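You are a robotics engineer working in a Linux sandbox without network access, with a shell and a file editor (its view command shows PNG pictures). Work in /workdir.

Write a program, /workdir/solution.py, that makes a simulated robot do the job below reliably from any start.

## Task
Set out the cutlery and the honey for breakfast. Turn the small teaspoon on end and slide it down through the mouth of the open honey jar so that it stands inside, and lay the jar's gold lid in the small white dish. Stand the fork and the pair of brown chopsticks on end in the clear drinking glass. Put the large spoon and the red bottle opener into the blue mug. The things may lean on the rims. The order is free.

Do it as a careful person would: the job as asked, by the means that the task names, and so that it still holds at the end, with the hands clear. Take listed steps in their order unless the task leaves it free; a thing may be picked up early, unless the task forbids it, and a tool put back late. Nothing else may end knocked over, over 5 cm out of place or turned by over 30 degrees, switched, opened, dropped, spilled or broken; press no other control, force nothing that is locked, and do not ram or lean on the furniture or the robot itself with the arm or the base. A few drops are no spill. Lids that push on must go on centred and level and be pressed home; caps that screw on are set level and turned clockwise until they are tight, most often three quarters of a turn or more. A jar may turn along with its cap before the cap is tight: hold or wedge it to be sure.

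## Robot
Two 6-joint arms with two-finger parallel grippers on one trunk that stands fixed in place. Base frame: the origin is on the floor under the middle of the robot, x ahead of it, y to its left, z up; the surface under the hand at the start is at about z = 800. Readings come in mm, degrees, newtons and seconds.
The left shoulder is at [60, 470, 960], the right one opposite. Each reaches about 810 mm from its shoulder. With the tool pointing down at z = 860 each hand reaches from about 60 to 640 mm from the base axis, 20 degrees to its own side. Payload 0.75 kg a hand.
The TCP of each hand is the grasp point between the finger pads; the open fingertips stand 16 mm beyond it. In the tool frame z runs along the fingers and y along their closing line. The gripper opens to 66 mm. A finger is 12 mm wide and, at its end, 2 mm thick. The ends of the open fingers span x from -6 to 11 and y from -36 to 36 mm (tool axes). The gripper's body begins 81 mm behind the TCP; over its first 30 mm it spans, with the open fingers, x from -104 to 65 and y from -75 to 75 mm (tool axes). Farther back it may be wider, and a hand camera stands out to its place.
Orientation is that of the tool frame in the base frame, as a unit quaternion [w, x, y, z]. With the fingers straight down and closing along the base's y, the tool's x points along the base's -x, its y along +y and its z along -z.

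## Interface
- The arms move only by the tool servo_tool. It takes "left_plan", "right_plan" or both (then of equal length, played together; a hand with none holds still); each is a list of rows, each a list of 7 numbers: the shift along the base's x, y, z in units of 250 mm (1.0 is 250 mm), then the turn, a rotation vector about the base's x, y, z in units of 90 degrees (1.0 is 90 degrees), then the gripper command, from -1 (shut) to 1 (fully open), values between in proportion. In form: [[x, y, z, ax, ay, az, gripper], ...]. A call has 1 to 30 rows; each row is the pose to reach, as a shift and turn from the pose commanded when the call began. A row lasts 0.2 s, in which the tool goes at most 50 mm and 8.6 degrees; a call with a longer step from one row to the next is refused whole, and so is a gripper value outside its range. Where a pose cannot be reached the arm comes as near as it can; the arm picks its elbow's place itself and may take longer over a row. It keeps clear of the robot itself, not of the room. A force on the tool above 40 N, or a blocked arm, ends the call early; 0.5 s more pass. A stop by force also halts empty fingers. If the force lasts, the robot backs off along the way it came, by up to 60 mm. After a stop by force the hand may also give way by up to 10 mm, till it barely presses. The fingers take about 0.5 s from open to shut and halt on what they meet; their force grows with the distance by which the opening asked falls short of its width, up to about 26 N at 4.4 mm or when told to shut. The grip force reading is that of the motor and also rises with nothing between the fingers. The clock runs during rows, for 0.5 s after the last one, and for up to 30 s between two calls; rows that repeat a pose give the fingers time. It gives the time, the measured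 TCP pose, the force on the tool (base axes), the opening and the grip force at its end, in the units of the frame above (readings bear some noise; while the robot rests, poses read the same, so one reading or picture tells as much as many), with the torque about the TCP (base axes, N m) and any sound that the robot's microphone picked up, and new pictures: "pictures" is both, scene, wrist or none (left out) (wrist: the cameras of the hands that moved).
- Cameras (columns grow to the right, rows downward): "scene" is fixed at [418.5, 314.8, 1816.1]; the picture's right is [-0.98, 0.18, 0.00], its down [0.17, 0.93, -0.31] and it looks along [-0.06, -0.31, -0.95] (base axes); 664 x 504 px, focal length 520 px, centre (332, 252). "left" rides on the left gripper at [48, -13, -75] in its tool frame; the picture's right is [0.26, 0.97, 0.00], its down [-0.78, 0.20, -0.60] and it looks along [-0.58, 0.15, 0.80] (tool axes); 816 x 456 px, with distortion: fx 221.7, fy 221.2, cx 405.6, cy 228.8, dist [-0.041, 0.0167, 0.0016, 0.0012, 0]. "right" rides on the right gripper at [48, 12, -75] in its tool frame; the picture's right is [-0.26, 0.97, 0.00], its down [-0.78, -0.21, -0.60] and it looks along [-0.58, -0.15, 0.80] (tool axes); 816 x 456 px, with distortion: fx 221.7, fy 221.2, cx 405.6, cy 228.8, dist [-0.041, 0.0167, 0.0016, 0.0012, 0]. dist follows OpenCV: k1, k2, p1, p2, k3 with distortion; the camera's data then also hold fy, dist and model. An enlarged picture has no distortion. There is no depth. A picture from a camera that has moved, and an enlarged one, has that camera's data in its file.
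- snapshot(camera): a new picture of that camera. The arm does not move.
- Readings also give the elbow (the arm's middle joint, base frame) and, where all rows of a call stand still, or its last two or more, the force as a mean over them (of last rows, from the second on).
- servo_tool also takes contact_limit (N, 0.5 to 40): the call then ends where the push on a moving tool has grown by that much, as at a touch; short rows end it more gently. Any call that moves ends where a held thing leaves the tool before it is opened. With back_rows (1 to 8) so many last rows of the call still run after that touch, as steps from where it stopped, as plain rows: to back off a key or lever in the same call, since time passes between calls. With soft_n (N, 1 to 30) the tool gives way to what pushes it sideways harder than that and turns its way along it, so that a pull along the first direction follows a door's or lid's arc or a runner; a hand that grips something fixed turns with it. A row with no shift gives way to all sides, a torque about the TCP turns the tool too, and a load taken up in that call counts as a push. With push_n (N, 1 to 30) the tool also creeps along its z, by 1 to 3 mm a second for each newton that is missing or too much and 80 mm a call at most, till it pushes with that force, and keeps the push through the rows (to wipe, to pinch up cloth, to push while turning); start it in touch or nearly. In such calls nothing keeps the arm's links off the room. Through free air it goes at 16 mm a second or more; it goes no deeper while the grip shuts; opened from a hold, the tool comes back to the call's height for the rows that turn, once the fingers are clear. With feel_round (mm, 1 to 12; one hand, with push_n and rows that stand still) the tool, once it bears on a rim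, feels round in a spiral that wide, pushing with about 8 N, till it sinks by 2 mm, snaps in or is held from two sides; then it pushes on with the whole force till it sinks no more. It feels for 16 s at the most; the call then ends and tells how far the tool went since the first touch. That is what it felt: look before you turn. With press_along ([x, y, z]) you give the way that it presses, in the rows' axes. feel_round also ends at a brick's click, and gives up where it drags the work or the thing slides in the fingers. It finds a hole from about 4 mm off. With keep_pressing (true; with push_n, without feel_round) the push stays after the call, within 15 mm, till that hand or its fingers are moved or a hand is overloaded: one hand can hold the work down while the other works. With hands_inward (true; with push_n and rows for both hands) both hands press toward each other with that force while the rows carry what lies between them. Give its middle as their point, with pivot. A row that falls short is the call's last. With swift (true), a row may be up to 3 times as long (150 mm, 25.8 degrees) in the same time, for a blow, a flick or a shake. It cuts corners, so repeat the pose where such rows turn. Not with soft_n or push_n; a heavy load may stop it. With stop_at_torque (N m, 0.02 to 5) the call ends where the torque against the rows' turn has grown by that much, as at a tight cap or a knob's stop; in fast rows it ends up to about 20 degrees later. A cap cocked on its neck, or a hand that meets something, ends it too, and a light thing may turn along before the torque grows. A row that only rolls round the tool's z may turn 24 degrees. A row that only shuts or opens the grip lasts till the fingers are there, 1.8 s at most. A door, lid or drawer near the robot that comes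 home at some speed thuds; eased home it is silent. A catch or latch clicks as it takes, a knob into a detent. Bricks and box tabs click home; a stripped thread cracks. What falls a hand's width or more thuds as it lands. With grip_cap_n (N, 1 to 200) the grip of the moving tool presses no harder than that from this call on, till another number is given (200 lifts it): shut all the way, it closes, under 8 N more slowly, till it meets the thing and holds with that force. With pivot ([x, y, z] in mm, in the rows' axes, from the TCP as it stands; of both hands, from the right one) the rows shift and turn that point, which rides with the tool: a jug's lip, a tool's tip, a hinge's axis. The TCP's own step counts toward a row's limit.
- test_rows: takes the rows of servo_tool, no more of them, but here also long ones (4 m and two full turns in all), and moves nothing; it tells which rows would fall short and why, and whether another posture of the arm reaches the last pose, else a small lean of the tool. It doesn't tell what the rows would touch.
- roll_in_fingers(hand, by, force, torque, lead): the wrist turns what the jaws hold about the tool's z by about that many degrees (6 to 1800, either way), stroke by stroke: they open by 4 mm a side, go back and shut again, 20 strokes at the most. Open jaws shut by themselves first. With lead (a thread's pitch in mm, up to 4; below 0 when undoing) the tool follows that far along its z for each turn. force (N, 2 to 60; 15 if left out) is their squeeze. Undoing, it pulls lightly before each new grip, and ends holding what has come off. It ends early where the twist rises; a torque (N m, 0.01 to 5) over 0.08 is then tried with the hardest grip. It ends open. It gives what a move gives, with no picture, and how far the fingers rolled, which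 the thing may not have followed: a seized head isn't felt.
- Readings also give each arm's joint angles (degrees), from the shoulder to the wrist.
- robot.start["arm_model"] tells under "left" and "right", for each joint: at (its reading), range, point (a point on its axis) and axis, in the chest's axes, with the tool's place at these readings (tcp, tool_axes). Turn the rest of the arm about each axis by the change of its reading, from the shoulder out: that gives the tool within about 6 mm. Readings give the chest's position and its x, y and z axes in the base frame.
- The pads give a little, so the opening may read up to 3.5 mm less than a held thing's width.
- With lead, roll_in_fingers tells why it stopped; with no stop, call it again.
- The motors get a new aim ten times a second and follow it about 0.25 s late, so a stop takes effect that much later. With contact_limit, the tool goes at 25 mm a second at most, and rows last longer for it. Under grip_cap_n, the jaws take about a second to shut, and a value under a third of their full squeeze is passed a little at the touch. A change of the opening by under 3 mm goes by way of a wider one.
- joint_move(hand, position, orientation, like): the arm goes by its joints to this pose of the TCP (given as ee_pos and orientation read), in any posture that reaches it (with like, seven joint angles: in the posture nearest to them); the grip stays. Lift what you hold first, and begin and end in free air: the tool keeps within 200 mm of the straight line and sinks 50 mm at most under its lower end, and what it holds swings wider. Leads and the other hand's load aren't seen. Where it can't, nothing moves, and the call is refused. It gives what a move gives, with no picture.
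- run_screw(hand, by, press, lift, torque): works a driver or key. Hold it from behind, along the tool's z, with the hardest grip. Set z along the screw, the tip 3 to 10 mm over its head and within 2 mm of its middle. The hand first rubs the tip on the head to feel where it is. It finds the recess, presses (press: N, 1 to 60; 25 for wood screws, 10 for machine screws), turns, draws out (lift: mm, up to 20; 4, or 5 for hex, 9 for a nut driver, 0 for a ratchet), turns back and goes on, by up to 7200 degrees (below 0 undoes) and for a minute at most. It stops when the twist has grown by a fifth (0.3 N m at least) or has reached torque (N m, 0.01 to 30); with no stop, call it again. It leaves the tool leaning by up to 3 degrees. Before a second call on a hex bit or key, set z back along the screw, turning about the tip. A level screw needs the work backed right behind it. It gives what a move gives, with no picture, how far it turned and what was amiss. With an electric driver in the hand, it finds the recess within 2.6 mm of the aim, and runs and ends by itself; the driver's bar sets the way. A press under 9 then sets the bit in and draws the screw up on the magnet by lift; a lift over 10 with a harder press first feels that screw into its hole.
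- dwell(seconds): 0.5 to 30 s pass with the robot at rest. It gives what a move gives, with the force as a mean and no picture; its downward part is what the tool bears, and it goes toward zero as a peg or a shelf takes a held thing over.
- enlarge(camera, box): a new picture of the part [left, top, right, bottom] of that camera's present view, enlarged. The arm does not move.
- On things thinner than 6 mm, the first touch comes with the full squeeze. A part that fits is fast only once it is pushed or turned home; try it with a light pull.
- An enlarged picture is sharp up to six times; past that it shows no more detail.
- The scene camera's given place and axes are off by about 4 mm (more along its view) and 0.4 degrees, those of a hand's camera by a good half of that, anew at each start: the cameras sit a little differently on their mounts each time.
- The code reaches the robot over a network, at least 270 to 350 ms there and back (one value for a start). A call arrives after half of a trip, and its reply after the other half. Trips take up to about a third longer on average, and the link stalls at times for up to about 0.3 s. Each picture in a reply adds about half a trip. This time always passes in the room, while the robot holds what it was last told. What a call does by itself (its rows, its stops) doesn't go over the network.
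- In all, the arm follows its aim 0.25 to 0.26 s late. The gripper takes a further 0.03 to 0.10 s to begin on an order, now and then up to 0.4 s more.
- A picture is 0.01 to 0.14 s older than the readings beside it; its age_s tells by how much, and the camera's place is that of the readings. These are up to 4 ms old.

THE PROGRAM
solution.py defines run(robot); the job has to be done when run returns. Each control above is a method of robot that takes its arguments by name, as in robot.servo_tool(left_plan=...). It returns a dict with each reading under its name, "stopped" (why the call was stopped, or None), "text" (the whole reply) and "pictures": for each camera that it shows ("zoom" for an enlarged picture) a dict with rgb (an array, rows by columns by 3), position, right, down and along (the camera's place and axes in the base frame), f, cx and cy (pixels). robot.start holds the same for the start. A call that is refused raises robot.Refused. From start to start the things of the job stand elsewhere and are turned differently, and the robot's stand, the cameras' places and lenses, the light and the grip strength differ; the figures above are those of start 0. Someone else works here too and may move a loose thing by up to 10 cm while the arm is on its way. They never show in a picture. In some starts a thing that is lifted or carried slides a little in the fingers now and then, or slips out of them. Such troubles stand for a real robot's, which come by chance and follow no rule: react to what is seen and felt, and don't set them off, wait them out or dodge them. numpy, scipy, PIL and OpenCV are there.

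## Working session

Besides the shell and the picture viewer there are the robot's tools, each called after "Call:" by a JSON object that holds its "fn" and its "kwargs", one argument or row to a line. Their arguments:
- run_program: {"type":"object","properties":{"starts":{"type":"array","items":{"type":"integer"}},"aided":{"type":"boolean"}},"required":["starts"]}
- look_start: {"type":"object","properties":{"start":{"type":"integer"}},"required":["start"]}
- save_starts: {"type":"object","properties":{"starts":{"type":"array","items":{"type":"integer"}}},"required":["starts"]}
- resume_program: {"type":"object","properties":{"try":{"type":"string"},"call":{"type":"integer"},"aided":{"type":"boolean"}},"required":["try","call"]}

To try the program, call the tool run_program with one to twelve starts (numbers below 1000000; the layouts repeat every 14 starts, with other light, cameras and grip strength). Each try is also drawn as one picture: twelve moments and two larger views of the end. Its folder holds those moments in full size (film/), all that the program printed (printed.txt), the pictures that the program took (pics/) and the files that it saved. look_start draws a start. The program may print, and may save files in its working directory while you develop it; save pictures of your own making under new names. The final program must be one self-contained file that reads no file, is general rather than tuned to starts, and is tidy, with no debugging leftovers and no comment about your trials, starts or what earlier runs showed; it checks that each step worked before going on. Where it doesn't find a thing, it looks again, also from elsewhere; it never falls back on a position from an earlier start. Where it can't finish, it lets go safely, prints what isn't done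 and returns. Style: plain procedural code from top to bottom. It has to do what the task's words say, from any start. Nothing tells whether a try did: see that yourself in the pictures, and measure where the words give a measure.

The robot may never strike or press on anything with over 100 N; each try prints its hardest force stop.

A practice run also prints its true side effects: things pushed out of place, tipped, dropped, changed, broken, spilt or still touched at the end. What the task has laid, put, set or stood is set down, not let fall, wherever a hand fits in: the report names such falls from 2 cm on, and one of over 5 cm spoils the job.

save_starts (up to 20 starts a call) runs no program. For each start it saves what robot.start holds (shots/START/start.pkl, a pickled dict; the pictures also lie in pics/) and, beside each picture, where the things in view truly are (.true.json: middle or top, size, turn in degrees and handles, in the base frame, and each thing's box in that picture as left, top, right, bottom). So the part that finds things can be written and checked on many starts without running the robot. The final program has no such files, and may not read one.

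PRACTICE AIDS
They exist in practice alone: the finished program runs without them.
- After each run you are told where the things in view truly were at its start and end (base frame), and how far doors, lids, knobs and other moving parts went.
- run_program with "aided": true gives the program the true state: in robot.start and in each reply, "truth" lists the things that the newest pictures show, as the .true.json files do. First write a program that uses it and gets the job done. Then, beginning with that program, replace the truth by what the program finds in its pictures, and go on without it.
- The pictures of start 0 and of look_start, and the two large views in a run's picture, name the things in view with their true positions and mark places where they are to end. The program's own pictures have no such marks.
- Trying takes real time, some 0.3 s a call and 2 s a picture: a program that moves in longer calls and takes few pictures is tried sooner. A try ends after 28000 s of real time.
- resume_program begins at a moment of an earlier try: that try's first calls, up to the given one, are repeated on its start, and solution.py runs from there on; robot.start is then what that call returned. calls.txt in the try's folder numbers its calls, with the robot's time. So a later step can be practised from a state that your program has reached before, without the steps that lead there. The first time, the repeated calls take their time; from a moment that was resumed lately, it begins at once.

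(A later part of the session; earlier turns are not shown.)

```bash
cd /workdir && wc -l src/*.py && cat src/90_main.py
```

```text
  262 src/10_base.py
  125 src/20_calib.py
  203 src/30_shapes.py
  164 src/40_find.py
  252 src/50_space.py
  245 src/60_plan.py
  161 src/70_look.py
  301 src/90_main.py
 1713 total
# ---------------------------------------------------------------- handling

NEAR_HEIGHT = 28.0
TRIES, IN_A_ROW = 10, 5


def go_straight(robot, hand, tool, pace=0.4):
    return follow(robot, hand, line(hand, hand_pose(hand), tool)[1:], pace=pace)


def feel_down(robot, hand, tool, heights, lag):
    """Lower the hand to one height above a pose after another, till it lags behind because it has met something."""
    for height in heights:
        free = go_straight(robot, hand, raised(tool, height), 0.25)
        note("down", height, place(hand_pose(hand)) - place(tool), state["reply"][hand + "_wrist_force"][2], level=1)  # DEV
        if not free or place(hand_pose(hand))[2] > place(tool)[2] + height + lag:
            break


def holding(hand):
    return state["arms"][hand]["gap"] == 0 and opening(hand) > 0.7


def apart(name, a, b):
    """How far a thing's parts are from one another at two poses."""
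    points = thing_balls(name)[:, :3] if name in CUTLERY else np.zeros((1, 3))
    return norm(carried(a, points) - carried(b, points), axis=1).max()


def lowest(name, pose):
    """The lowest point of a thing at this pose."""
    balls = balls_at(pose, thing_balls(name))
    points = balls[:, :3] - balls[:, 3:] * UP
    return points[points[:, 2].argmin()]


def still_there(name, view):
    """Whether a hand's view shows a thing where it was found; its pose is then made more exact."""
    known = state["things"][name]
    pose, agreement = fit(name, [view], known, lying_spread(name, 5))
    other, other_agreement = fit(name, [view], known, [45, 45, 0, 0, 0, 0])
    note("look %.2f wide %.2f at %.0f" % (agreement, other_agreement, apart(name, pose, other)), versus(name, pose))  # DEV
    keep("look", (name, view, known, pose, last_truth()))  # DEV
    if agreement < CONVINCING[name] or other_agreement > agreement + 0.05 and apart(name, pose, other) > 12:
        return False
    state["things"][name] = pose
    return True


def seen_in_hand(name, hold, views):
    """A held thing's pose in the hand as the views show it, or None. A far slide has to show clearly to be believed."""
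    tool = hand_pose(hold["hand"])
    known, grip, spreads = tool @ hold["in hand"], shift(PINCH), ([2, 1, 2, 1, 3, 0], [8, 1, 5, 1, 15, 0])
    if name in CUTLERY:
        # A piece slides along its handle, rolls about it, and swings about the fingers' closing line.
        held, beside = (grip_point(name, hold["in hand"], hold["x"] - step) for step in (0, 40))
        grip = shift(held) @ spin("y", -bearing((held - beside)[::2]))
        spreads = [3, 2, 2, 7, 3, 2], [15, 2, 4, 7, 22, 3]
    near, far = (fit(name, views, known, spread, tool @ grip) for spread in spreads)
    slid = far[1] > near[1] + 0.04 and norm(turn_between(known, far[0])) < 50
    pose, agreement = far if slid else near
    change = shift(-PINCH) @ inv(tool) @ pose @ inv(hold["in hand"]) @ shift(PINCH)  # DEV
    note("in hand %.2f %.2f" % (near[1], far[1]), opening(hold["hand"]), place(change), turn_between(np.eye(4), change), versus(name, pose))  # DEV
    keep("in hand", (name, views, tool, hold["in hand"], pose, state["things"], last_truth()))  # DEV
    return inv(tool) @ pose if agreement > (0.17 if slid else 0.1) else None


def looks_wrong(name, hold, view):
    """Whether a hand's own view shows the place of the thing that it should hold, and the thing is not there."""
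    tool = hand_pose(hold["hand"])
    _, agreement = fit(name, [view], tool @ hold["in hand"], [5, 2, 2, 2, 6, 2], tool @ shift(PINCH))
    note("lifted %.2f" % agreement, opening(hold["hand"]))  # DEV
    return agreement < 0.18 and bool(witnesses_of([view], name, tool @ hold["in hand"]))


def let_go(robot, hand, gap):
    """Open the fingers and rise."""
    set_fingers(robot, hand, gap)
    go_straight(robot, hand, raised(hand_pose(hand), 50))


def pick_up(robot, name, hold):
    """Grip a thing and lift it, noting its pose in the hand; on failure the hand is empty."""
    hand, things = hold["hand"], state["things"]
    if not (travel(robot, hand, inverse(hand, raised(hold["tool"], LOOK_HEIGHT)), hold["gap"])
            and still_there(name, close_up(robot, hand, around(name, things[name], 20)))):
        return False
    if not (reach(robot, hand, raised(grasp_pose(name, things[name], hold), NEAR_HEIGHT))
            and still_there(name, snapshot(robot, hand))):
        go_straight(robot, hand, raised(hand_pose(hand), 50))
        return False

    tool = grasp_pose(name, things[name], hold)
    reach(robot, hand, raised(tool, 12), pace=0.3, within=1.5 if name == "lid" else 2.5)
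    tips = tip_height(name, things[name], hold["x"])
    feel_down(robot, hand, tool, [6, 3, 0] if tips > 7 else [0] if tips else [-2, -4.5, -7], 2.5 if tips else 1.2)
    ease(robot, hand)
    state["handled"][name] = hold["end"]
    if place(hand_pose(hand))[2] < place(tool)[2] + (10 if tips > 7 else 6):
        set_fingers(robot, hand, 0)
    note("shut", opening(hand), round(breadth(name, hold["x"]), 1), place(hand_pose(hand)) - place(tool))  # DEV
    if holding(hand) and -9 < opening(hand) - breadth(name, hold["x"]) < 4:
        in_hand = inv(hand_pose(hand)) @ things[name]
        hold["in hand"] = shift([0, -grip_point(name, in_hand, hold["x"])[1], 0]) @ in_hand
        if go_straight(robot, hand, raised(tool, LIFT)) and holding(hand):
            if not looks_wrong(name, hold, snapshot(robot, hand)):
                return True
            feel_down(robot, hand, tool, [8, 3], 3)
    let_go(robot, hand, hold["gap"])
    return False


def lay_down(robot, name, hold, pose):
    """Carry a held thing to a pose on the counter and let it go there; if there is no way, set it down where it is."""
    hand, tool = hold["hand"], grasp_pose(name, pose, hold)
    hanging = max(0, TABLE - lowest(name, tool @ hold["in hand"])[2])
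    for _ in range(3):
        if not holding(hand):
            return
        if travel(robot, hand, inverse(hand, raised(tool, LIFT + hanging)), held=(name, hold["in hand"])):
            break
        go_straight(robot, hand, raised(hand_pose(hand), 40))
    else:
        tool, hanging = raised(hand_pose(hand), TABLE - lowest(name, hand_pose(hand) @ hold["in hand"])[2]), 0
    height = place(hand_pose(hand))[2] - place(tool)[2]
    feel_down(robot, hand, tool, np.r_[np.arange(height - 18, 12, -12), 8, 2], 5)
    state["things"][name] = tool @ inv(grasp_pose(name, pose, hold)) @ pose
    let_go(robot, hand, hold["gap"])


def start_watching(robot, name, hold, way):
    """Turn the idle hand's camera on the vessel; gives its view and the scene camera's before the thing comes."""
    hand, vessel = hold["hand"], GOALS[name]
    postures = np.vstack([hold["lifted"], inverse(hand, raised(hold["tool"], LOOK_HEIGHT)), way["joints"][[0, 4, 6]]])
    q = viewpoint(OTHER[hand], over_rim(vessel), worker=arm_balls(hand, postures, 40).reshape(-1, 4), across=way["down"][:3, 1])
    posted = q is not None and travel(robot, OTHER[hand], q, FULL_OPENING)
    views = [close_up(robot, "scene", surroundings(vessel))]
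    pose, agreement = fit(vessel, views, state["things"][vessel], lying_spread(vessel, 2))
    if agreement > CONVINCING[vessel]:
        state["things"][vessel] = pose
    if posted:
        views.append(aligned(close_up(robot, OTHER[hand], surroundings(vessel)), vessel))
    return views


def watch(robot, vessel, before):
    """The same views anew; what counts in them is what has changed."""
    return [dict(close_up(robot, view["camera"], surroundings(vessel)), mount=view["mount"], before=view["rgb"]) for view in before]


def vessel_in_place(vessel, views):
    plain = [{key: value for key, value in view.items() if key != "before"} for view in views]
    pose, agreement = fit(vessel, plain, state["things"][vessel], lying_spread(vessel, 4))
    note("vessel %.2f" % agreement, place(pose) - place(state["things"][vessel]), versus(vessel, pose))  # DEV
    return agreement > 0.8 * CONVINCING[vessel] and norm(place(pose) - place(state["things"][vessel])) < 6


def hover(robot, name, hold, way, before):
    """Hold a thing over its vessel as it is seen to sit in the fingers; gives the way down from there, or None."""
    hand, vessel = hold["hand"], GOALS[name]
    for _ in range(4):
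        reach(robot, hand, way["above"], within=4)
        if not holding(hand):
            return None
        views = watch(robot, vessel, before)
        seen = seen_in_hand(name, hold, [snapshot(robot, hand)] + (views if name in CUTLERY else []))
        if seen is None or not vessel_in_place(vessel, views):
            return None
        change, hold["in hand"] = apart(name, seen, hold["in hand"]), seen
        way = placing(name, hold, seen, joints(hand), 0.1)
        if not way or change < 12 and apart(name, hand_pose(hand) @ seen, way["above"] @ seen) < 15:
            return way
    return None


def enter(robot, name, hold, way, before):
    """Lower a held thing through its vessel's mouth and on to the bottom; False if it is seen or felt to miss."""
    hand, vessel = hold["hand"], GOALS[name]
    mouth = max(12, place(way["above"])[2] - place(way["down"])[2] - RIM_GAP - 20)
    if not (reach(robot, hand, way["above"], within=2) and reach(robot, hand, raised(way["down"], mouth), pace=0.35)):
        return False
    views = watch(robot, vessel, before) if name in CUTLERY else []
    seen = seen_in_hand(name, hold, [snapshot(robot, hand)] + views)
    hold["in hand"] = hold["in hand"] if seen is None else seen
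    pose = hand_pose(hand) @ hold["in hand"]
    foot = (lowest(name, pose) if name in CUTLERY else place(pose)) - place(state["things"][vessel])
    note("foot", foot)  # DEV
    if name == "lid":
        if norm(foot[:2]) < 10:
            feel_down(robot, hand, way["down"], [0], 4)
    elif norm(foot[:2]) < WALLS[vessel][0] + 3 and foot[2] < WALLS[vessel][2] - 5 and vessel_in_place(vessel, views):
        feel_down(robot, hand, way["down"], [22, 10, 0], 6)
    return place(hand_pose(hand))[2] < place(way["down"])[2] + mouth / 2


def put_in(robot, name, hold, before):
    """Take a held thing to its vessel and leave it there. If that fails, it stays in the hand, unless it slipped out."""
    hand, vessel = hold["hand"], GOALS[name]
    way = placing(name, hold, hold["in hand"], joints(hand))
    if not (way and travel(robot, hand, way["joints"][0], held=(name, hold["in hand"]))):
        return
    for _ in range(3):
        way = hover(robot, name, hold, way, before)
        if not way:
            return
        note("way", "az %.0f cost %.1f room %.0f" % (bearing(way["down"][:3, 2]), way["cost"], way["room"]))  # DEV
        entered = enter(robot, name, hold, way, before)
        if entered or not holding(hand):
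            break
        go_straight(robot, hand, way["above"])
    else:
        return
    back = shift(place(way["back"]) - place(way["down"])) @ hand_pose(hand)
    set_fingers(robot, hand, release_gap(name, hold))
    go_straight(robot, hand, back)
    state["things"][name], there = in_vessel(name, hold["end"], watch(robot, vessel, before) + [snapshot(robot, hand)])
    if (there or inspect(robot, name) or entered) and not strays(robot, [name]):
        state["done"].append(name)


def serve(robot, name):
    """One try at getting a thing into its vessel, or at least to a place from which it can be got there."""
    plan = best_plan(name, state["things"][name])
    if plan:
        hold, aside = plan["hold"], None if name in state["handled"] else state["things"][name]
        note(name, {k: v for k, v in hold.items() if k in ("hand", "end", "x", "tilt", "roll", "bank")}, "cost %.1f" % plan["cost"])  # DEV
        before = start_watching(robot, name, hold, plan["way"])
    else:
        hold, aside = relocation(name)
        note(name, "no plan", hold and {k: v for k, v in hold.items() if k in ("hand", "end", "x", "tilt", "roll", "bank", "cost")}, aside is not None and (place(aside), bearing(aside[:3, 0])))  # DEV
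    if not (hold and pick_up(robot, name, hold)):
        return
    if plan:
        put_in(robot, name, hold, before)
    if holding(hold["hand"]):
        aside = better_place(name, hold) if aside is None else aside
        lay_down(robot, name, hold, state["things"][name] if aside is None else aside)


# ---------------------------------------------------------------- the job

def get_ready(robot):
    """Bring the arms to a known posture and calibrate them; gives the scene camera's and the hands' views of the counter."""
    state["lenses"] = {camera: view_of(picture, camera) for camera, picture in robot.start["pictures"].items()}
    for hand in HANDS:
        q = inverse(hand, parking(hand))
        x, y, z, w = Rotation.from_matrix(axes(parking(hand))).as_quat()
        state["reply"] = robot.joint_move(hand=hand, position=place(parking(hand)).tolist(), orientation=[w, x, y, z],
                                          like=np.insert(q, 2, 0).tolist())
        state["arms"][hand] = {"aim": q, "slack": np.zeros(6), "gap": FULL_OPENING}
    for _ in range(2):
        tiles, views = scene_tiles(robot, True), list(lookouts(robot))
        good = calibrate(tiles, views)
        note("calibrated", [agreeing(m) for m in state["matches"]], state["errors"]["left"], state["errors"]["right"])  # DEV
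        keep("errors", state["errors"])  # DEV
        if min(good.values()) >= 3:
            return tiles, views
    return None, None


def to_do():
    return [name for name in GOALS if name not in state["done"]]


def needed():
    """The things that still have to be handled and their vessels, in the order in which they are sought."""
    return [name for name in CONVINCING if any(name in (piece, GOALS[piece]) for piece in to_do())]


def lay_the_table(robot):
    tiles, views = get_ready(robot)
    if not tiles:
        return
    survey(robot, locate(robot, needed(), top_view(tiles), tiles + views))
    learn_background(tiles)
    note("first", *[versus(name, pose, 8) for name, pose in state["things"].items()])  # DEV
    spots = np.vstack([around(name, pose, 0) for name, pose in state["things"].items()])[:, :2]
    state["stretch"] = spots.min(0), spots.max(0)
    tries = dict.fromkeys(GOALS, 0)
    while any(tries[name] < TRIES for name in to_do()):
        name = min(to_do(), key=lambda name: tries[name] // IN_A_ROW)
        tries[name] += 1
        if name in state["things"] and GOALS[name] in state["things"]:
            serve(robot, name)
        survey(robot, needed())
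        if not to_do():
            for name, pose in strays(robot, state["done"]).items():
                state["things"][name] = pose
                state["done"].remove(name)


def run(robot):
    state.update(reply=robot.start, errors={name: np.zeros(6) for name in EXPECTED_ERRORS}, things={}, done=[], handled={}, arms={})
    try:
        lay_the_table(robot)
    except robot.Refused as refusal:
        print(f"The robot refused a call: {refusal}")
    for name in to_do():
        print(f"Not done: {name} into the {GOALS[name]}.")
    if not to_do():
        print("Done: everything is in its place.")
```

```bash
cd /workdir && cat src/60_plan.py
```

```text
# ---------------------------------------------------------------- planning

# Where a piece may be held: which end goes down (1 the head, -1 the handle), the grip's distance from the
# handle's end, and a cost. HANDHOLDS are such distances for only moving it on the counter.
HOLDS = {"teaspoon": [(1, 27, 0), (1, 36, 0.3), (1, 18, 0.8)],
         "bottle opener": [(1, 30, 0), (1, 20, 0.3)],
         "large spoon": [(1, 72, 0), (1, 54, 0), (1, 36, 0.8), (-1, 112, 0.5)],
         "fork": [(1, 84, 0), (1, 66, 0), (1, 48, 0.8)],
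         "chopsticks": [(1, 112, 0), (1, 92, 0.2), (-1, 112, 0.2), (-1, 128, 0.5)]}
HANDHOLDS = {"teaspoon": (12, 27, 42, 57, 70, 118), "bottle opener": (15, 30, 45, 60, 75, 124),
             "large spoon": (15, 35, 55, 75, 95, 160), "fork": (15, 35, 55, 70, 85, 150),
             "chopsticks": (12, 50, 92, 112, 140, 170, 200)}
LOOK_HEIGHT, LIFT, RIM_GAP, DROP, BACK_OFF, STROKE = 90.0, 35.0, 26.0, 4.0, 70.0, 50.0
IMPOSSIBLE = 1000.0


def barred(allowed):
    return np.where(allowed, 0, IMPOSSIBLE)


def breadth(name, x):
    return 2 * ROUND["lid"][1][0] if name == "lid" else 2 * float(sections(name, x)[0])


def grip_point(name, pose, x):
    return carried(pose, [spine(name, x) if name in CUTLERY else 7 * UP])[0]


def tip_height(name, pose, x):
    """How far over the counter the lower fingertip grips; it has to touch the counter only for a part that lies low."""
    height = grip_point(name, pose, x)[2] - TABLE
    return max(height - 1, 5) if name == "lid" else max(height - 11, 2) if height >= 8 else 0


def slope(name, pose, azimuth):
    """By how many degrees a thing at this pose rises toward the azimuth."""
    if name in CUTLERY:
        return np.degrees(np.arctan2(pose[2, 0], pose[:3, 0] @ heading(azimuth)) + np.pi / 2) % 180 - 90
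    return -np.degrees(np.arctan(pose[:3, 2] @ heading(azimuth) / pose[2, 2]))


def grasp_pose(name, pose, hold):
    """The tool's pose for a hold on a thing that lies at this pose."""
    azimuth = hold["azimuth"] if name == "lid" else bearing(hold["end"] * pose[:3, 0])
    tool = spin("z", azimuth) @ spin("x", hold["bank"]) @ tool_pose(np.zeros(3), 0, hold["tilt"] + slope(name, pose, azimuth), hold["roll"])
    tool = shift(grip_point(name, pose, hold["x"])) @ tool @ shift(-PINCH)
    return raised(grounded(tool, FINGERTIPS * [1, hold["gap"] / 2, 1]), tip_height(name, pose, hold["x"]))


def holds_on(name, pose, anywhere):
    """The ways to hold a thing, each with a cost. With anywhere, they are only meant for moving it on the counter."""
    if name == "lid":
        return [dict(azimuth=azimuth, tilt=tilt, roll=roll, bank=0, gap=FULL_OPENING, end=0, x=0,
                     cost=abs(tilt) / 20 + (slope(name, pose, azimuth + 90) / 6) ** 2)
                for azimuth in range(0, 360, 20) for tilt, roll in ((0, 0), (14, 0), (14, 180), (26, 0), (26, 180))]
    places, tilts = HOLDS[name], (-22, -12, -3, 6, 14, 22, 30)
    if anywhere:
        places = [(1, x, (4 * (x / length(name) - 0.45)) ** 2) for x in HANDHOLDS[name]]
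        tilts = range(-42, 43, 12)
    holds = []
    for end, x, cost in places:
        height = grip_point(name, pose, x)[2] - TABLE
        # Banking lifts one fingertip, which would then miss a thin part that lies low.
        widest = 19 if height >= 10 else 10 if height >= 8 or name == "chopsticks" else 0
        holds += [dict(end=end, x=x, tilt=tilt, roll=roll, bank=bank, gap=round(breadth(name, x) + (22 if bank == 0 else 16)),
                       cost=cost + ((tilt - 14 * (not anywhere)) / 22) ** 2 + (bank / min(9, 1.1 * height + 0.1)) ** 2 + 3 * shortfall(height, 3))
                  for tilt in tilts for roll in (0, 180) for bank in (0, -10, 10, -19, 19) if abs(bank) <= widest]
    return holds


def grasps(name, pose, anywhere=False):
    """The holds that a hand can take on a thing at this pose, each with its cost; the best comes first."""
    holds = holds_on(name, pose, anywhere)
    tools = np.array([grasp_pose(name, pose, hold) for hold in holds])
    found = []
    for hand in HANDS:
        q = inverse(hand, raised(tools[:, None], np.array([0, LIFT, LOOK_HEIGHT])))
        spare = np.where(np.ptp(q, axis=1).max(-1) < 60, joint_room(hand, q).min(-1), -1)
        for gap in {hold["gap"] for hold in holds}:
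            ok = np.flatnonzero((spare > 0) & [hold["gap"] == gap for hold in holds])
            for k, room in zip(ok, clearance(hand, q[ok], gap, [name]).min(-1)):
                if room > (2 if anywhere else 5):
                    cost = holds[k]["cost"] + 6 * shortfall(room, 16) + 2 * shortfall(spare[k], 10)
                    found.append(dict(holds[k], hand=hand, tool=tools[k], lifted=q[k, 1], cost=cost))
    return sorted(found, key=lambda hold: hold["cost"])


def ends(name, end):
    """The middle of the part that goes down first, and the direction toward it, in a piece's frame."""
    low, high = (spine(name, x) for x in (length(name) - 22, 10)[::end])
    return low, unit(low - high)


def settings(name, hold, in_hand):
    """Poses of the tool that would leave a held thing in its vessel, with their costs."""
    vessel = GOALS[name]
    bottom = place(state["things"][vessel]) + (FLOOR[vessel] + DROP) * UP
    if name == "lid":
        return shift(bottom + 3 * UP) @ spin("z", np.arange(0, 360, 15)) @ inv(in_hand), np.zeros(24)
    shared = any(GOALS[other] == vessel for other in state["done"])
    spots = [(0, 0)] + ([(r, a) for r in (11, 20) for a in range(0, 360, 45)] if shared else [(8, 180)] * (vessel != "jar"))
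    o = options(azimuth=np.arange(-150, 151, 12.5), lean=(0, 7) if vessel == "jar" else (0, 11, 19), spot=np.arange(len(spots)))
    low, down = ends(name, hold["end"])
    tools = tool_pose(np.zeros(3), o["azimuth"], 90 - hold["tilt"] - o["lean"], 180 - hold["roll"])
    now = axes(tools @ in_hand) @ down
    wanted = -unit(UP + np.tan(np.radians(o["lean"]))[:, None] * heading(o["azimuth"]))
    tools = turn(unit(np.cross(now, wanted)) * angle_between(now, wanted)[:, None]) @ tools
    radius, angle = np.array(spots)[o["spot"]].T
    target = bottom + radius[:, None] * heading(o["azimuth"] + angle)
    balls = balls_at(tools @ in_hand, thing_balls(name))
    offset = np.c_[carried(tools @ in_hand, [low])[:, 0, :2], (balls[..., 2] - balls[..., 3]).min(-1)]
    return shift(target - offset) @ tools, ((o["lean"] - o["lean"].max()) / (12 if hold["end"] == 1 else 9)) ** 2


def release_gap(name, hold):
    """An opening that lets a thing go and cannot catch the part of it that stands above the fingers."""
    if name == "lid":
        return breadth(name, 0) + 4
    upper = np.linspace(hold["x"], 0 if hold["end"] == 1 else length(name))
    return max(breadth(name, hold["x"]) + 24, 2 * sections(name, upper)[0].max() + 12)


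def placing(name, hold, in_hand, start, near=0.0, limit=IMPOSSIBLE):
    """The best way to put a held thing into its vessel, coming from the joint angles start, or None.

    It tells the tool's poses above the rim, at the release and drawn back. near favours ways close to start.
    """
    hand, vessel = hold["hand"], GOALS[name]
    down, cost = settings(name, hold, in_hand)
    rise = WALLS[vessel][2] - FLOOR[vessel] - DROP + RIM_GAP
    away = 0 * place(down) + 50 * UP if name == "lid" else 10 * UP - BACK_OFF * unit(down[:, :3, 2] * [1, 1, 0])
    steps = np.stack([0 * away + t * rise * UP for t in (1, 0.75, 0.5, 0.25, 0)] + [away / 2, away], 1)
    tools = shift(steps) @ down[:, None]
    q = inverse(hand, tools)
    spare, change = joint_room(hand, q).min(-1), norm(q[:, 0] - start, axis=-1)
    # With the elbow nearly straight, the joints' friction reads as a force that stops the arm.
    cost = (cost + 2 * shortfall(spare, 10) + 10 * shortfall(q[:, :5, 2].min(-1) - 20, 35) + (change / 170) ** 2 + near * change
            + barred((spare > 0) & (np.abs(np.diff(q, axis=1)).max((1, 2)) < 25)))
    best = None
    for part in np.array_split(np.argsort(cost), len(cost) // 80 + 1):
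        if cost[part[0]] >= limit:
            break
        inside = from_things(balls_at(tools[part, :5] @ in_hand, thing_balls(name)), [name]).min(-1)
        cost[part] += 5 * shortfall(inside, 12) + barred(inside > -3)
        part = part[cost[part] < limit]
        room = clearance(hand, q[part], release_gap(name, hold), [name, vessel] if name == "lid" else [name]).min(-1)
        cost[part] += 5 * shortfall(room, 22) + barred(room > 3)
        if cost[part].min(initial=limit) < limit:
            k = part[cost[part].argmin()]
            best, limit = {"above": tools[k, 0], "down": tools[k, 4], "back": tools[k, 6], "joints": q[k], "cost": cost[k]}, cost[k]
            best["room"] = room[cost[part].argmin()]  # DEV
    return best


def best_plan(name, pose, count=40):
    """The cheapest pair of a hold and a placing for a thing that lies at this pose, or None."""
    best, limit = None, IMPOSSIBLE
    for hold in grasps(name, pose)[:count]:
        if hold["cost"] > limit - 1:
            break
        way = placing(name, hold, inv(hold["tool"]) @ pose, hold["lifted"], limit=limit - hold["cost"])
        if way:
            limit = hold["cost"] + way["cost"]
            best = {"hold": hold, "way": way, "cost": limit}
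    return best


def better_place(name, hold):
    """A free place on the counter where a thing can be laid with this hold, and from which it can be served; or None."""
    o = options(x=np.arange(290, 500, 30), y=np.arange(-330, 400, 40), yaw=np.arange(0, 360, 30))
    plain, moves = lying(name, state["things"][name][2, 2] < 0), shift(np.c_[o["x"], o["y"], 0 * o["x"]]) @ spin("z", o["yaw"])
    poses = moves @ plain
    balls = balls_at(poses, thing_balls(name))
    free = (from_things(balls, [name]) > 25) & (inland(balls[..., :3]).min(-1) > 0)
    q = inverse(hold["hand"], raised((moves @ grasp_pose(name, plain, hold))[:, None], np.array([0, LOOK_HEIGHT])))
    ok = np.flatnonzero(free & (joint_room(hold["hand"], q).min(-1) > 3))
    ok = ok[clearance(hold["hand"], q[ok], hold["gap"], [name]).min(-1) > 8]
    found = []
    for k in random.permutation(ok)[:40]:
        plan = best_plan(name, poses[k], 6)
        if plan:
            found.append((plan["cost"] + (norm(q[k, 1] - hold["lifted"]) / 100) ** 2, k))
        if len(found) == 8:
            break
    return poses[min(found)[1]] if found else None


def relocation(name):
    """A hold with which a thing can be moved to a better place, and that place; or two Nones."""
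    holds = grasps(name, state["things"][name], anywhere=True)
    for hold in holds[:2] + holds[2::len(holds) // 4 + 1]:
        pose = better_place(name, hold)
        if pose is not None:
            return hold, pose
    return None, None


def sweeping(name):
    """How the shut fingertips can push a piece sideways to where it is easier to grip: hand, first and last pose."""
    pose = state["things"][name]
    o = options(azimuth=np.arange(0, 360, 30), tilt=(8, 22, 36), roll=np.arange(0, 360, 60))
    tools = grounded(tool_pose(np.zeros(3), o["azimuth"], o["tilt"], o["roll"]) @ shift([-2, 0, -16]), FINGERTIPS)
    best, limit = None, IMPOSSIBLE
    for x, side in zip(*options(x=length(name) * np.array([0.08, 0.2, 0.35, 0.7, 0.85]), side=(-1, 1)).values()):
        spot, pivot = (grip_point(name, pose, at) for at in (x, 0.85 * length(name) * (x < length(name) / 2)))
        push = side * unit(np.cross(UP, pose[:3, 0]))
        after = shift(pivot) @ spin("z", bearing(spot + STROKE * push - pivot) - bearing(spot - pivot)) @ shift(-pivot) @ pose
        balls = balls_at(after, thing_balls(name))
        holds = grasps(name, after, anywhere=True)
        gain = (min([hold["cost"] for hold in holds] + [20]) + 2 * shortfall(spot[2] - TABLE, 6) - from_vessels(balls[:, :3]).mean() / 15
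                + 3 * shortfall(from_things(balls, [name]), 5) + 3 * shortfall(inland(balls[:, :3]).min() + 30, 40))
        first = spot * [1, 1, 0] - (breadth(name, x) / 2 + 13) * push
        steps = shift(np.array([first + LOOK_HEIGHT * UP, first, spot * [1, 1, 0] + (STROKE - 8) * push])) @ tools[:, None]
        for hand in HANDS:
            q = inverse(hand, steps)
            for k in np.flatnonzero((joint_room(hand, q).min(-1) > 1) & (np.ptp(q, axis=1).max(-1) < 60))[None]:
                room = np.minimum(clearance(hand, q[k], 0, [name]).min(-1), clearance(hand, q[k, 1], 0) + 2)
                cost = gain + (o["tilt"][k] / 25) ** 2 + 6 * shortfall(room, 16) + barred(room > 3)
                if cost.min(initial=limit) < limit:
                    best, limit = (hand, *steps[k[cost.argmin()], 1:]), cost.min()
                    state["dev"] = x, side, after, len(holds), room[cost.argmin()], o["tilt"][k[cost.argmin()]]  # DEV
    return best


def viewpoint(hand, targets, tilts=(45, 58, 70), worker=None, across=np.zeros(3)):
    """Joint angles from which a hand's camera sees the targets, best along the direction across, or None.

    worker holds the balls of the other arm in the postures that it is going to take.
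    """
    worker = arm_balls(OTHER[hand], joints(OTHER[hand]), FULL_OPENING) if worker is None else worker
    o = options(azimuth=np.arange(-170, 171, 10), tilt=tilts, distance=(240, 300, 370, 450), roll=(0, 180))
    sight = tool_pose(np.zeros(3), o["azimuth"], o["tilt"], o["roll"])
    eyes = targets.mean(0) - o["distance"][:, None] * sight[:, :3, 2]
    q = inverse(hand, shift(eyes) @ sight @ spin("y", 20) @ shift([-48, 0, 75]))
    ok = joint_room(hand, q) > 2
    q, eyes, sight, distance = q[ok], eyes[ok], sight[ok, :3, 2], o["distance"][ok]
    if not len(q):
        return None
    room = np.minimum(clearance(hand, q, FULL_OPENING), distances(arm_balls(hand, q, FULL_OPENING), worker).min(-1) - 20)
    rays = targets[:, None] + np.linspace(45, 240, 10)[:, None] * unit(eyes[:, None] - targets)[:, :, None]
    rays = np.concatenate([rays, 0 * rays[..., :1]], -1)
    free = np.minimum(distances(rays, worker).min(-1), from_things(rays))
    cost = (4 * shortfall(room, 40) + 4 * shortfall(free, 12).clip(0, 1).mean(-1) + distance / 300 + 2 * (1 - np.abs(sight @ across))
            + norm(q - joints(hand), axis=-1) / 200 + barred(room > 15))
    return q[cost.argmin()] if cost.min() < IMPOSSIBLE else None
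```

```bash
cd /workdir && cat src/70_look.py
```

```text
# ---------------------------------------------------------------- looking round

SEARCH_AREA = (230, 720, -480, 500)
# Poses of the left hand from which its camera sees the counter: place, azimuth and tilt. The right hand mirrors them.
LOOKOUTS = (([430, 250, 1000], 0, -25), ([480, 100, 1000], 80, -20), ([480, 200, 1010], -130, -20),
            ([400, 200, 1020], -30, 30), ([520, 250, 1000], -90, 10), ([380, 130, 1020], 40, -10))


def around(name, pose, margin):
    """Points that enclose a thing with a margin."""
    balls = body(name, pose)
    return (balls[:, None, :3] + (balls[:, None, 3:] + margin) * np.vstack([np.eye(3), -np.eye(3)])).reshape(-1, 3)


def scene_tiles(robot, fine):
    """Enlarged pictures of the scene camera that cover the counter."""
    areas = ([(x - 150, x + 151, y - 140, y + 141) for x in (350, 640) for y in (-380, -125, 130, 390)] if fine
             else [(230, 700, y - 170, y + 171) for y in (-270, 20, 310)])
    return [close_up(robot, "scene", plane(area, 10)) for area in areas]


def lookouts(robot):
    """Take each hand round its lookouts, giving its camera's view at each."""
    for hand in HANDS:
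        s = -SIDE[hand]
        for (x, y, z), azimuth, tilt in LOOKOUTS:
            for rise in (0, 70):
                q = inverse(hand, tool_pose([x, s * y, z + rise], s * azimuth, tilt))
                if joint_room(hand, q) > 0 and clearance(hand, q, FULL_OPENING) > 25 and travel(robot, hand, q, FULL_OPENING):
                    yield snapshot(robot, hand)
                    break
        park(robot, hand)


def others_than(name):
    """The poses of all other things, except those that are in this one."""
    return {other: pose for other, pose in state["things"].items()
            if other != name and not (other in state["done"] and GOALS[other] == name)}


def in_vessel(name, end, views):
    """The pose that a thing would have in its vessel, and whether the views show it there."""
    if name == "lid":
        pose, agreement = fit(name, views, state["things"]["dish"] @ shift((FLOOR["dish"] + 1) * UP), [4, 4, 2, 3, 3, 0])
    else:
        pose, agreement = standing(name, end, views)
    note("in vessel", name, "%.2f" % agreement, versus(name, pose))  # DEV
    keep("in vessel", (name, end, views, state["things"], pose, last_truth()))  # DEV
    return pose, agreement > (0.25 if name == "lid" else 0.14 if "before" in views[0] else 0.22)


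def over_rim(vessel):
    """Points above a vessel's mouth, where what stands in it shows."""
    return place(state["things"][vessel]) + np.outer(WALLS[vessel][2] + np.array([0, 35, 85]), UP)


def surroundings(vessel):
    """Points that enclose a vessel and all that may lean out of it or be held over it."""
    reach, height = {"dish": (60, 80), "jar": (60, 270)}.get(vessel, (125, 230))
    return place(state["things"][vessel]) + np.vstack([55 * heading(np.arange(0, 360, 45)),
                                                       reach * heading(np.arange(0, 360, 45)) + height * UP])


def aligned(view, vessel):
    """A hand camera's view with its direction corrected so that the vessel is where it is known to be."""
    eye, pose = camera_pose(view), state["things"][vessel]
    seen, agreement = fit(vessel, [view], pose, [0, 0, 0, 0.6, 0.6, 0], eye)
    note("aligned %.2f" % agreement, turn_between(pose, seen))  # DEV
    return dict(view, mount=view["mount"] @ inv(eye) @ pose @ inv(seen) @ eye) if agreement > CONVINCING[vessel] else view


def look_round(robot, points, targets, tilts):
    """Close views of the points from above and from a place of each hand that sees the targets."""
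    park_both(robot)
    views = [close_up(robot, "scene", points)]
    for hand in HANDS:
        q = viewpoint(hand, targets, tilts)
        if q is not None and travel(robot, hand, q, FULL_OPENING):
            views.append(close_up(robot, hand, points))
        park(robot, hand)
    return views


def inspect(robot, name):
    """Whether a thing is seen in its vessel from above and from both sides; its pose there is then noted."""
    vessel = GOALS[name]
    scene, *sides = look_round(robot, surroundings(vessel), over_rim(vessel), (45, 58, 70))
    pose, there = in_vessel(name, state["handled"][name], [scene] + [aligned(view, vessel) for view in sides])
    if there:
        state["things"][name] = pose
    return there


def examine(robot, name, rough):
    """How a thing lies that may have turned over or rest on something; None if it is not near its rough pose."""
    if rough is None:
        return None
    views = look_round(robot, around(name, rough, 35), body(name, rough)[:16:4, :3] + 15 * UP, (25, 38, 50))
    pose, agreement = fallen(name, rough, views)
    note("examined", name, "%.2f" % agreement, round(place(pose)[2] - TABLE), pose[2, :3] * 57.3, versus(name, pose))  # DEV
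    keep("fallen", (name, rough, views, state["things"], pose, last_truth()))  # DEV
    return pose if agreement > 0.26 else None


def locate(robot, names, top, views, doubt=0.0):
    """Seek things in a top view, first round where they were; gives those that are not found."""
    things, missing = state["things"], []
    for name in names:
        pose, areas = None, [SEARCH_AREA]
        if name in things:
            x, y, _ = carried(things[name], [middle(name)])[0]
            areas.insert(0, (x - 120, x + 120, y - 120, y + 120))
        if name in things and name in FLOOR:
            pose, agreement = fit(name, views, things[name], lying_spread(name, 3))
            note("again", name, "%.2f" % agreement, level=1)  # DEV
            pose = pose if agreement > CONVINCING[name] else None
        for area in areas:
            if pose is None and name in state["handled"]:
                pose = examine(robot, name, find(name, top, area, others_than(name), views, doubt - 0.07))
            elif pose is None:
                pose = find(name, top, area, others_than(name), views, doubt)
        if pose is None:
            missing.append(name)
            continue
        for piece in state["done"]:
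            if GOALS[piece] == name:
                things[piece] = shift(place(pose) - place(things[name])) @ things[piece]
        things[name] = pose
    return missing


def survey(robot, names):
    """Find these things anew, with more and more effort; what stays missing is forgotten."""
    park_both(robot)
    missing, views = names, []
    for fine in (False, True):
        if missing:
            views = scene_tiles(robot, fine)
            missing = locate(robot, missing, top_view(views), views)
    state["done"] += [name for name in missing if name in state["handled"] and inspect(robot, name)]
    missing = [name for name in missing if name not in state["done"]]
    for view in lookouts(robot) if missing else ():
        views.append(view)
        missing = locate(robot, missing, top_view([view]), views, 0.03)
        if not missing:
            break
    park_both(robot)
    for name in missing:
        state["things"].pop(name, None)
    note("survey", "missing" * bool(missing), *missing, *[versus(name, state["things"][name], 8) for name in names if name in state["things"]])  # DEV


def strays(robot, names):
    """Those of these things that should be in their vessels and yet are seen on the counter, with their poses."""
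    park_both(robot)
    views = scene_tiles(robot, False)
    top = top_view(views)
    found = {name: find(name, top, SEARCH_AREA, state["things"], views, 0.1) for name in names}
    keep("strays", (views, state["things"], state["background"]))  # DEV
    note("strays", [name for name, pose in found.items() if pose is not None])  # DEV
    return {name: pose for name, pose in found.items() if pose is not None}
```

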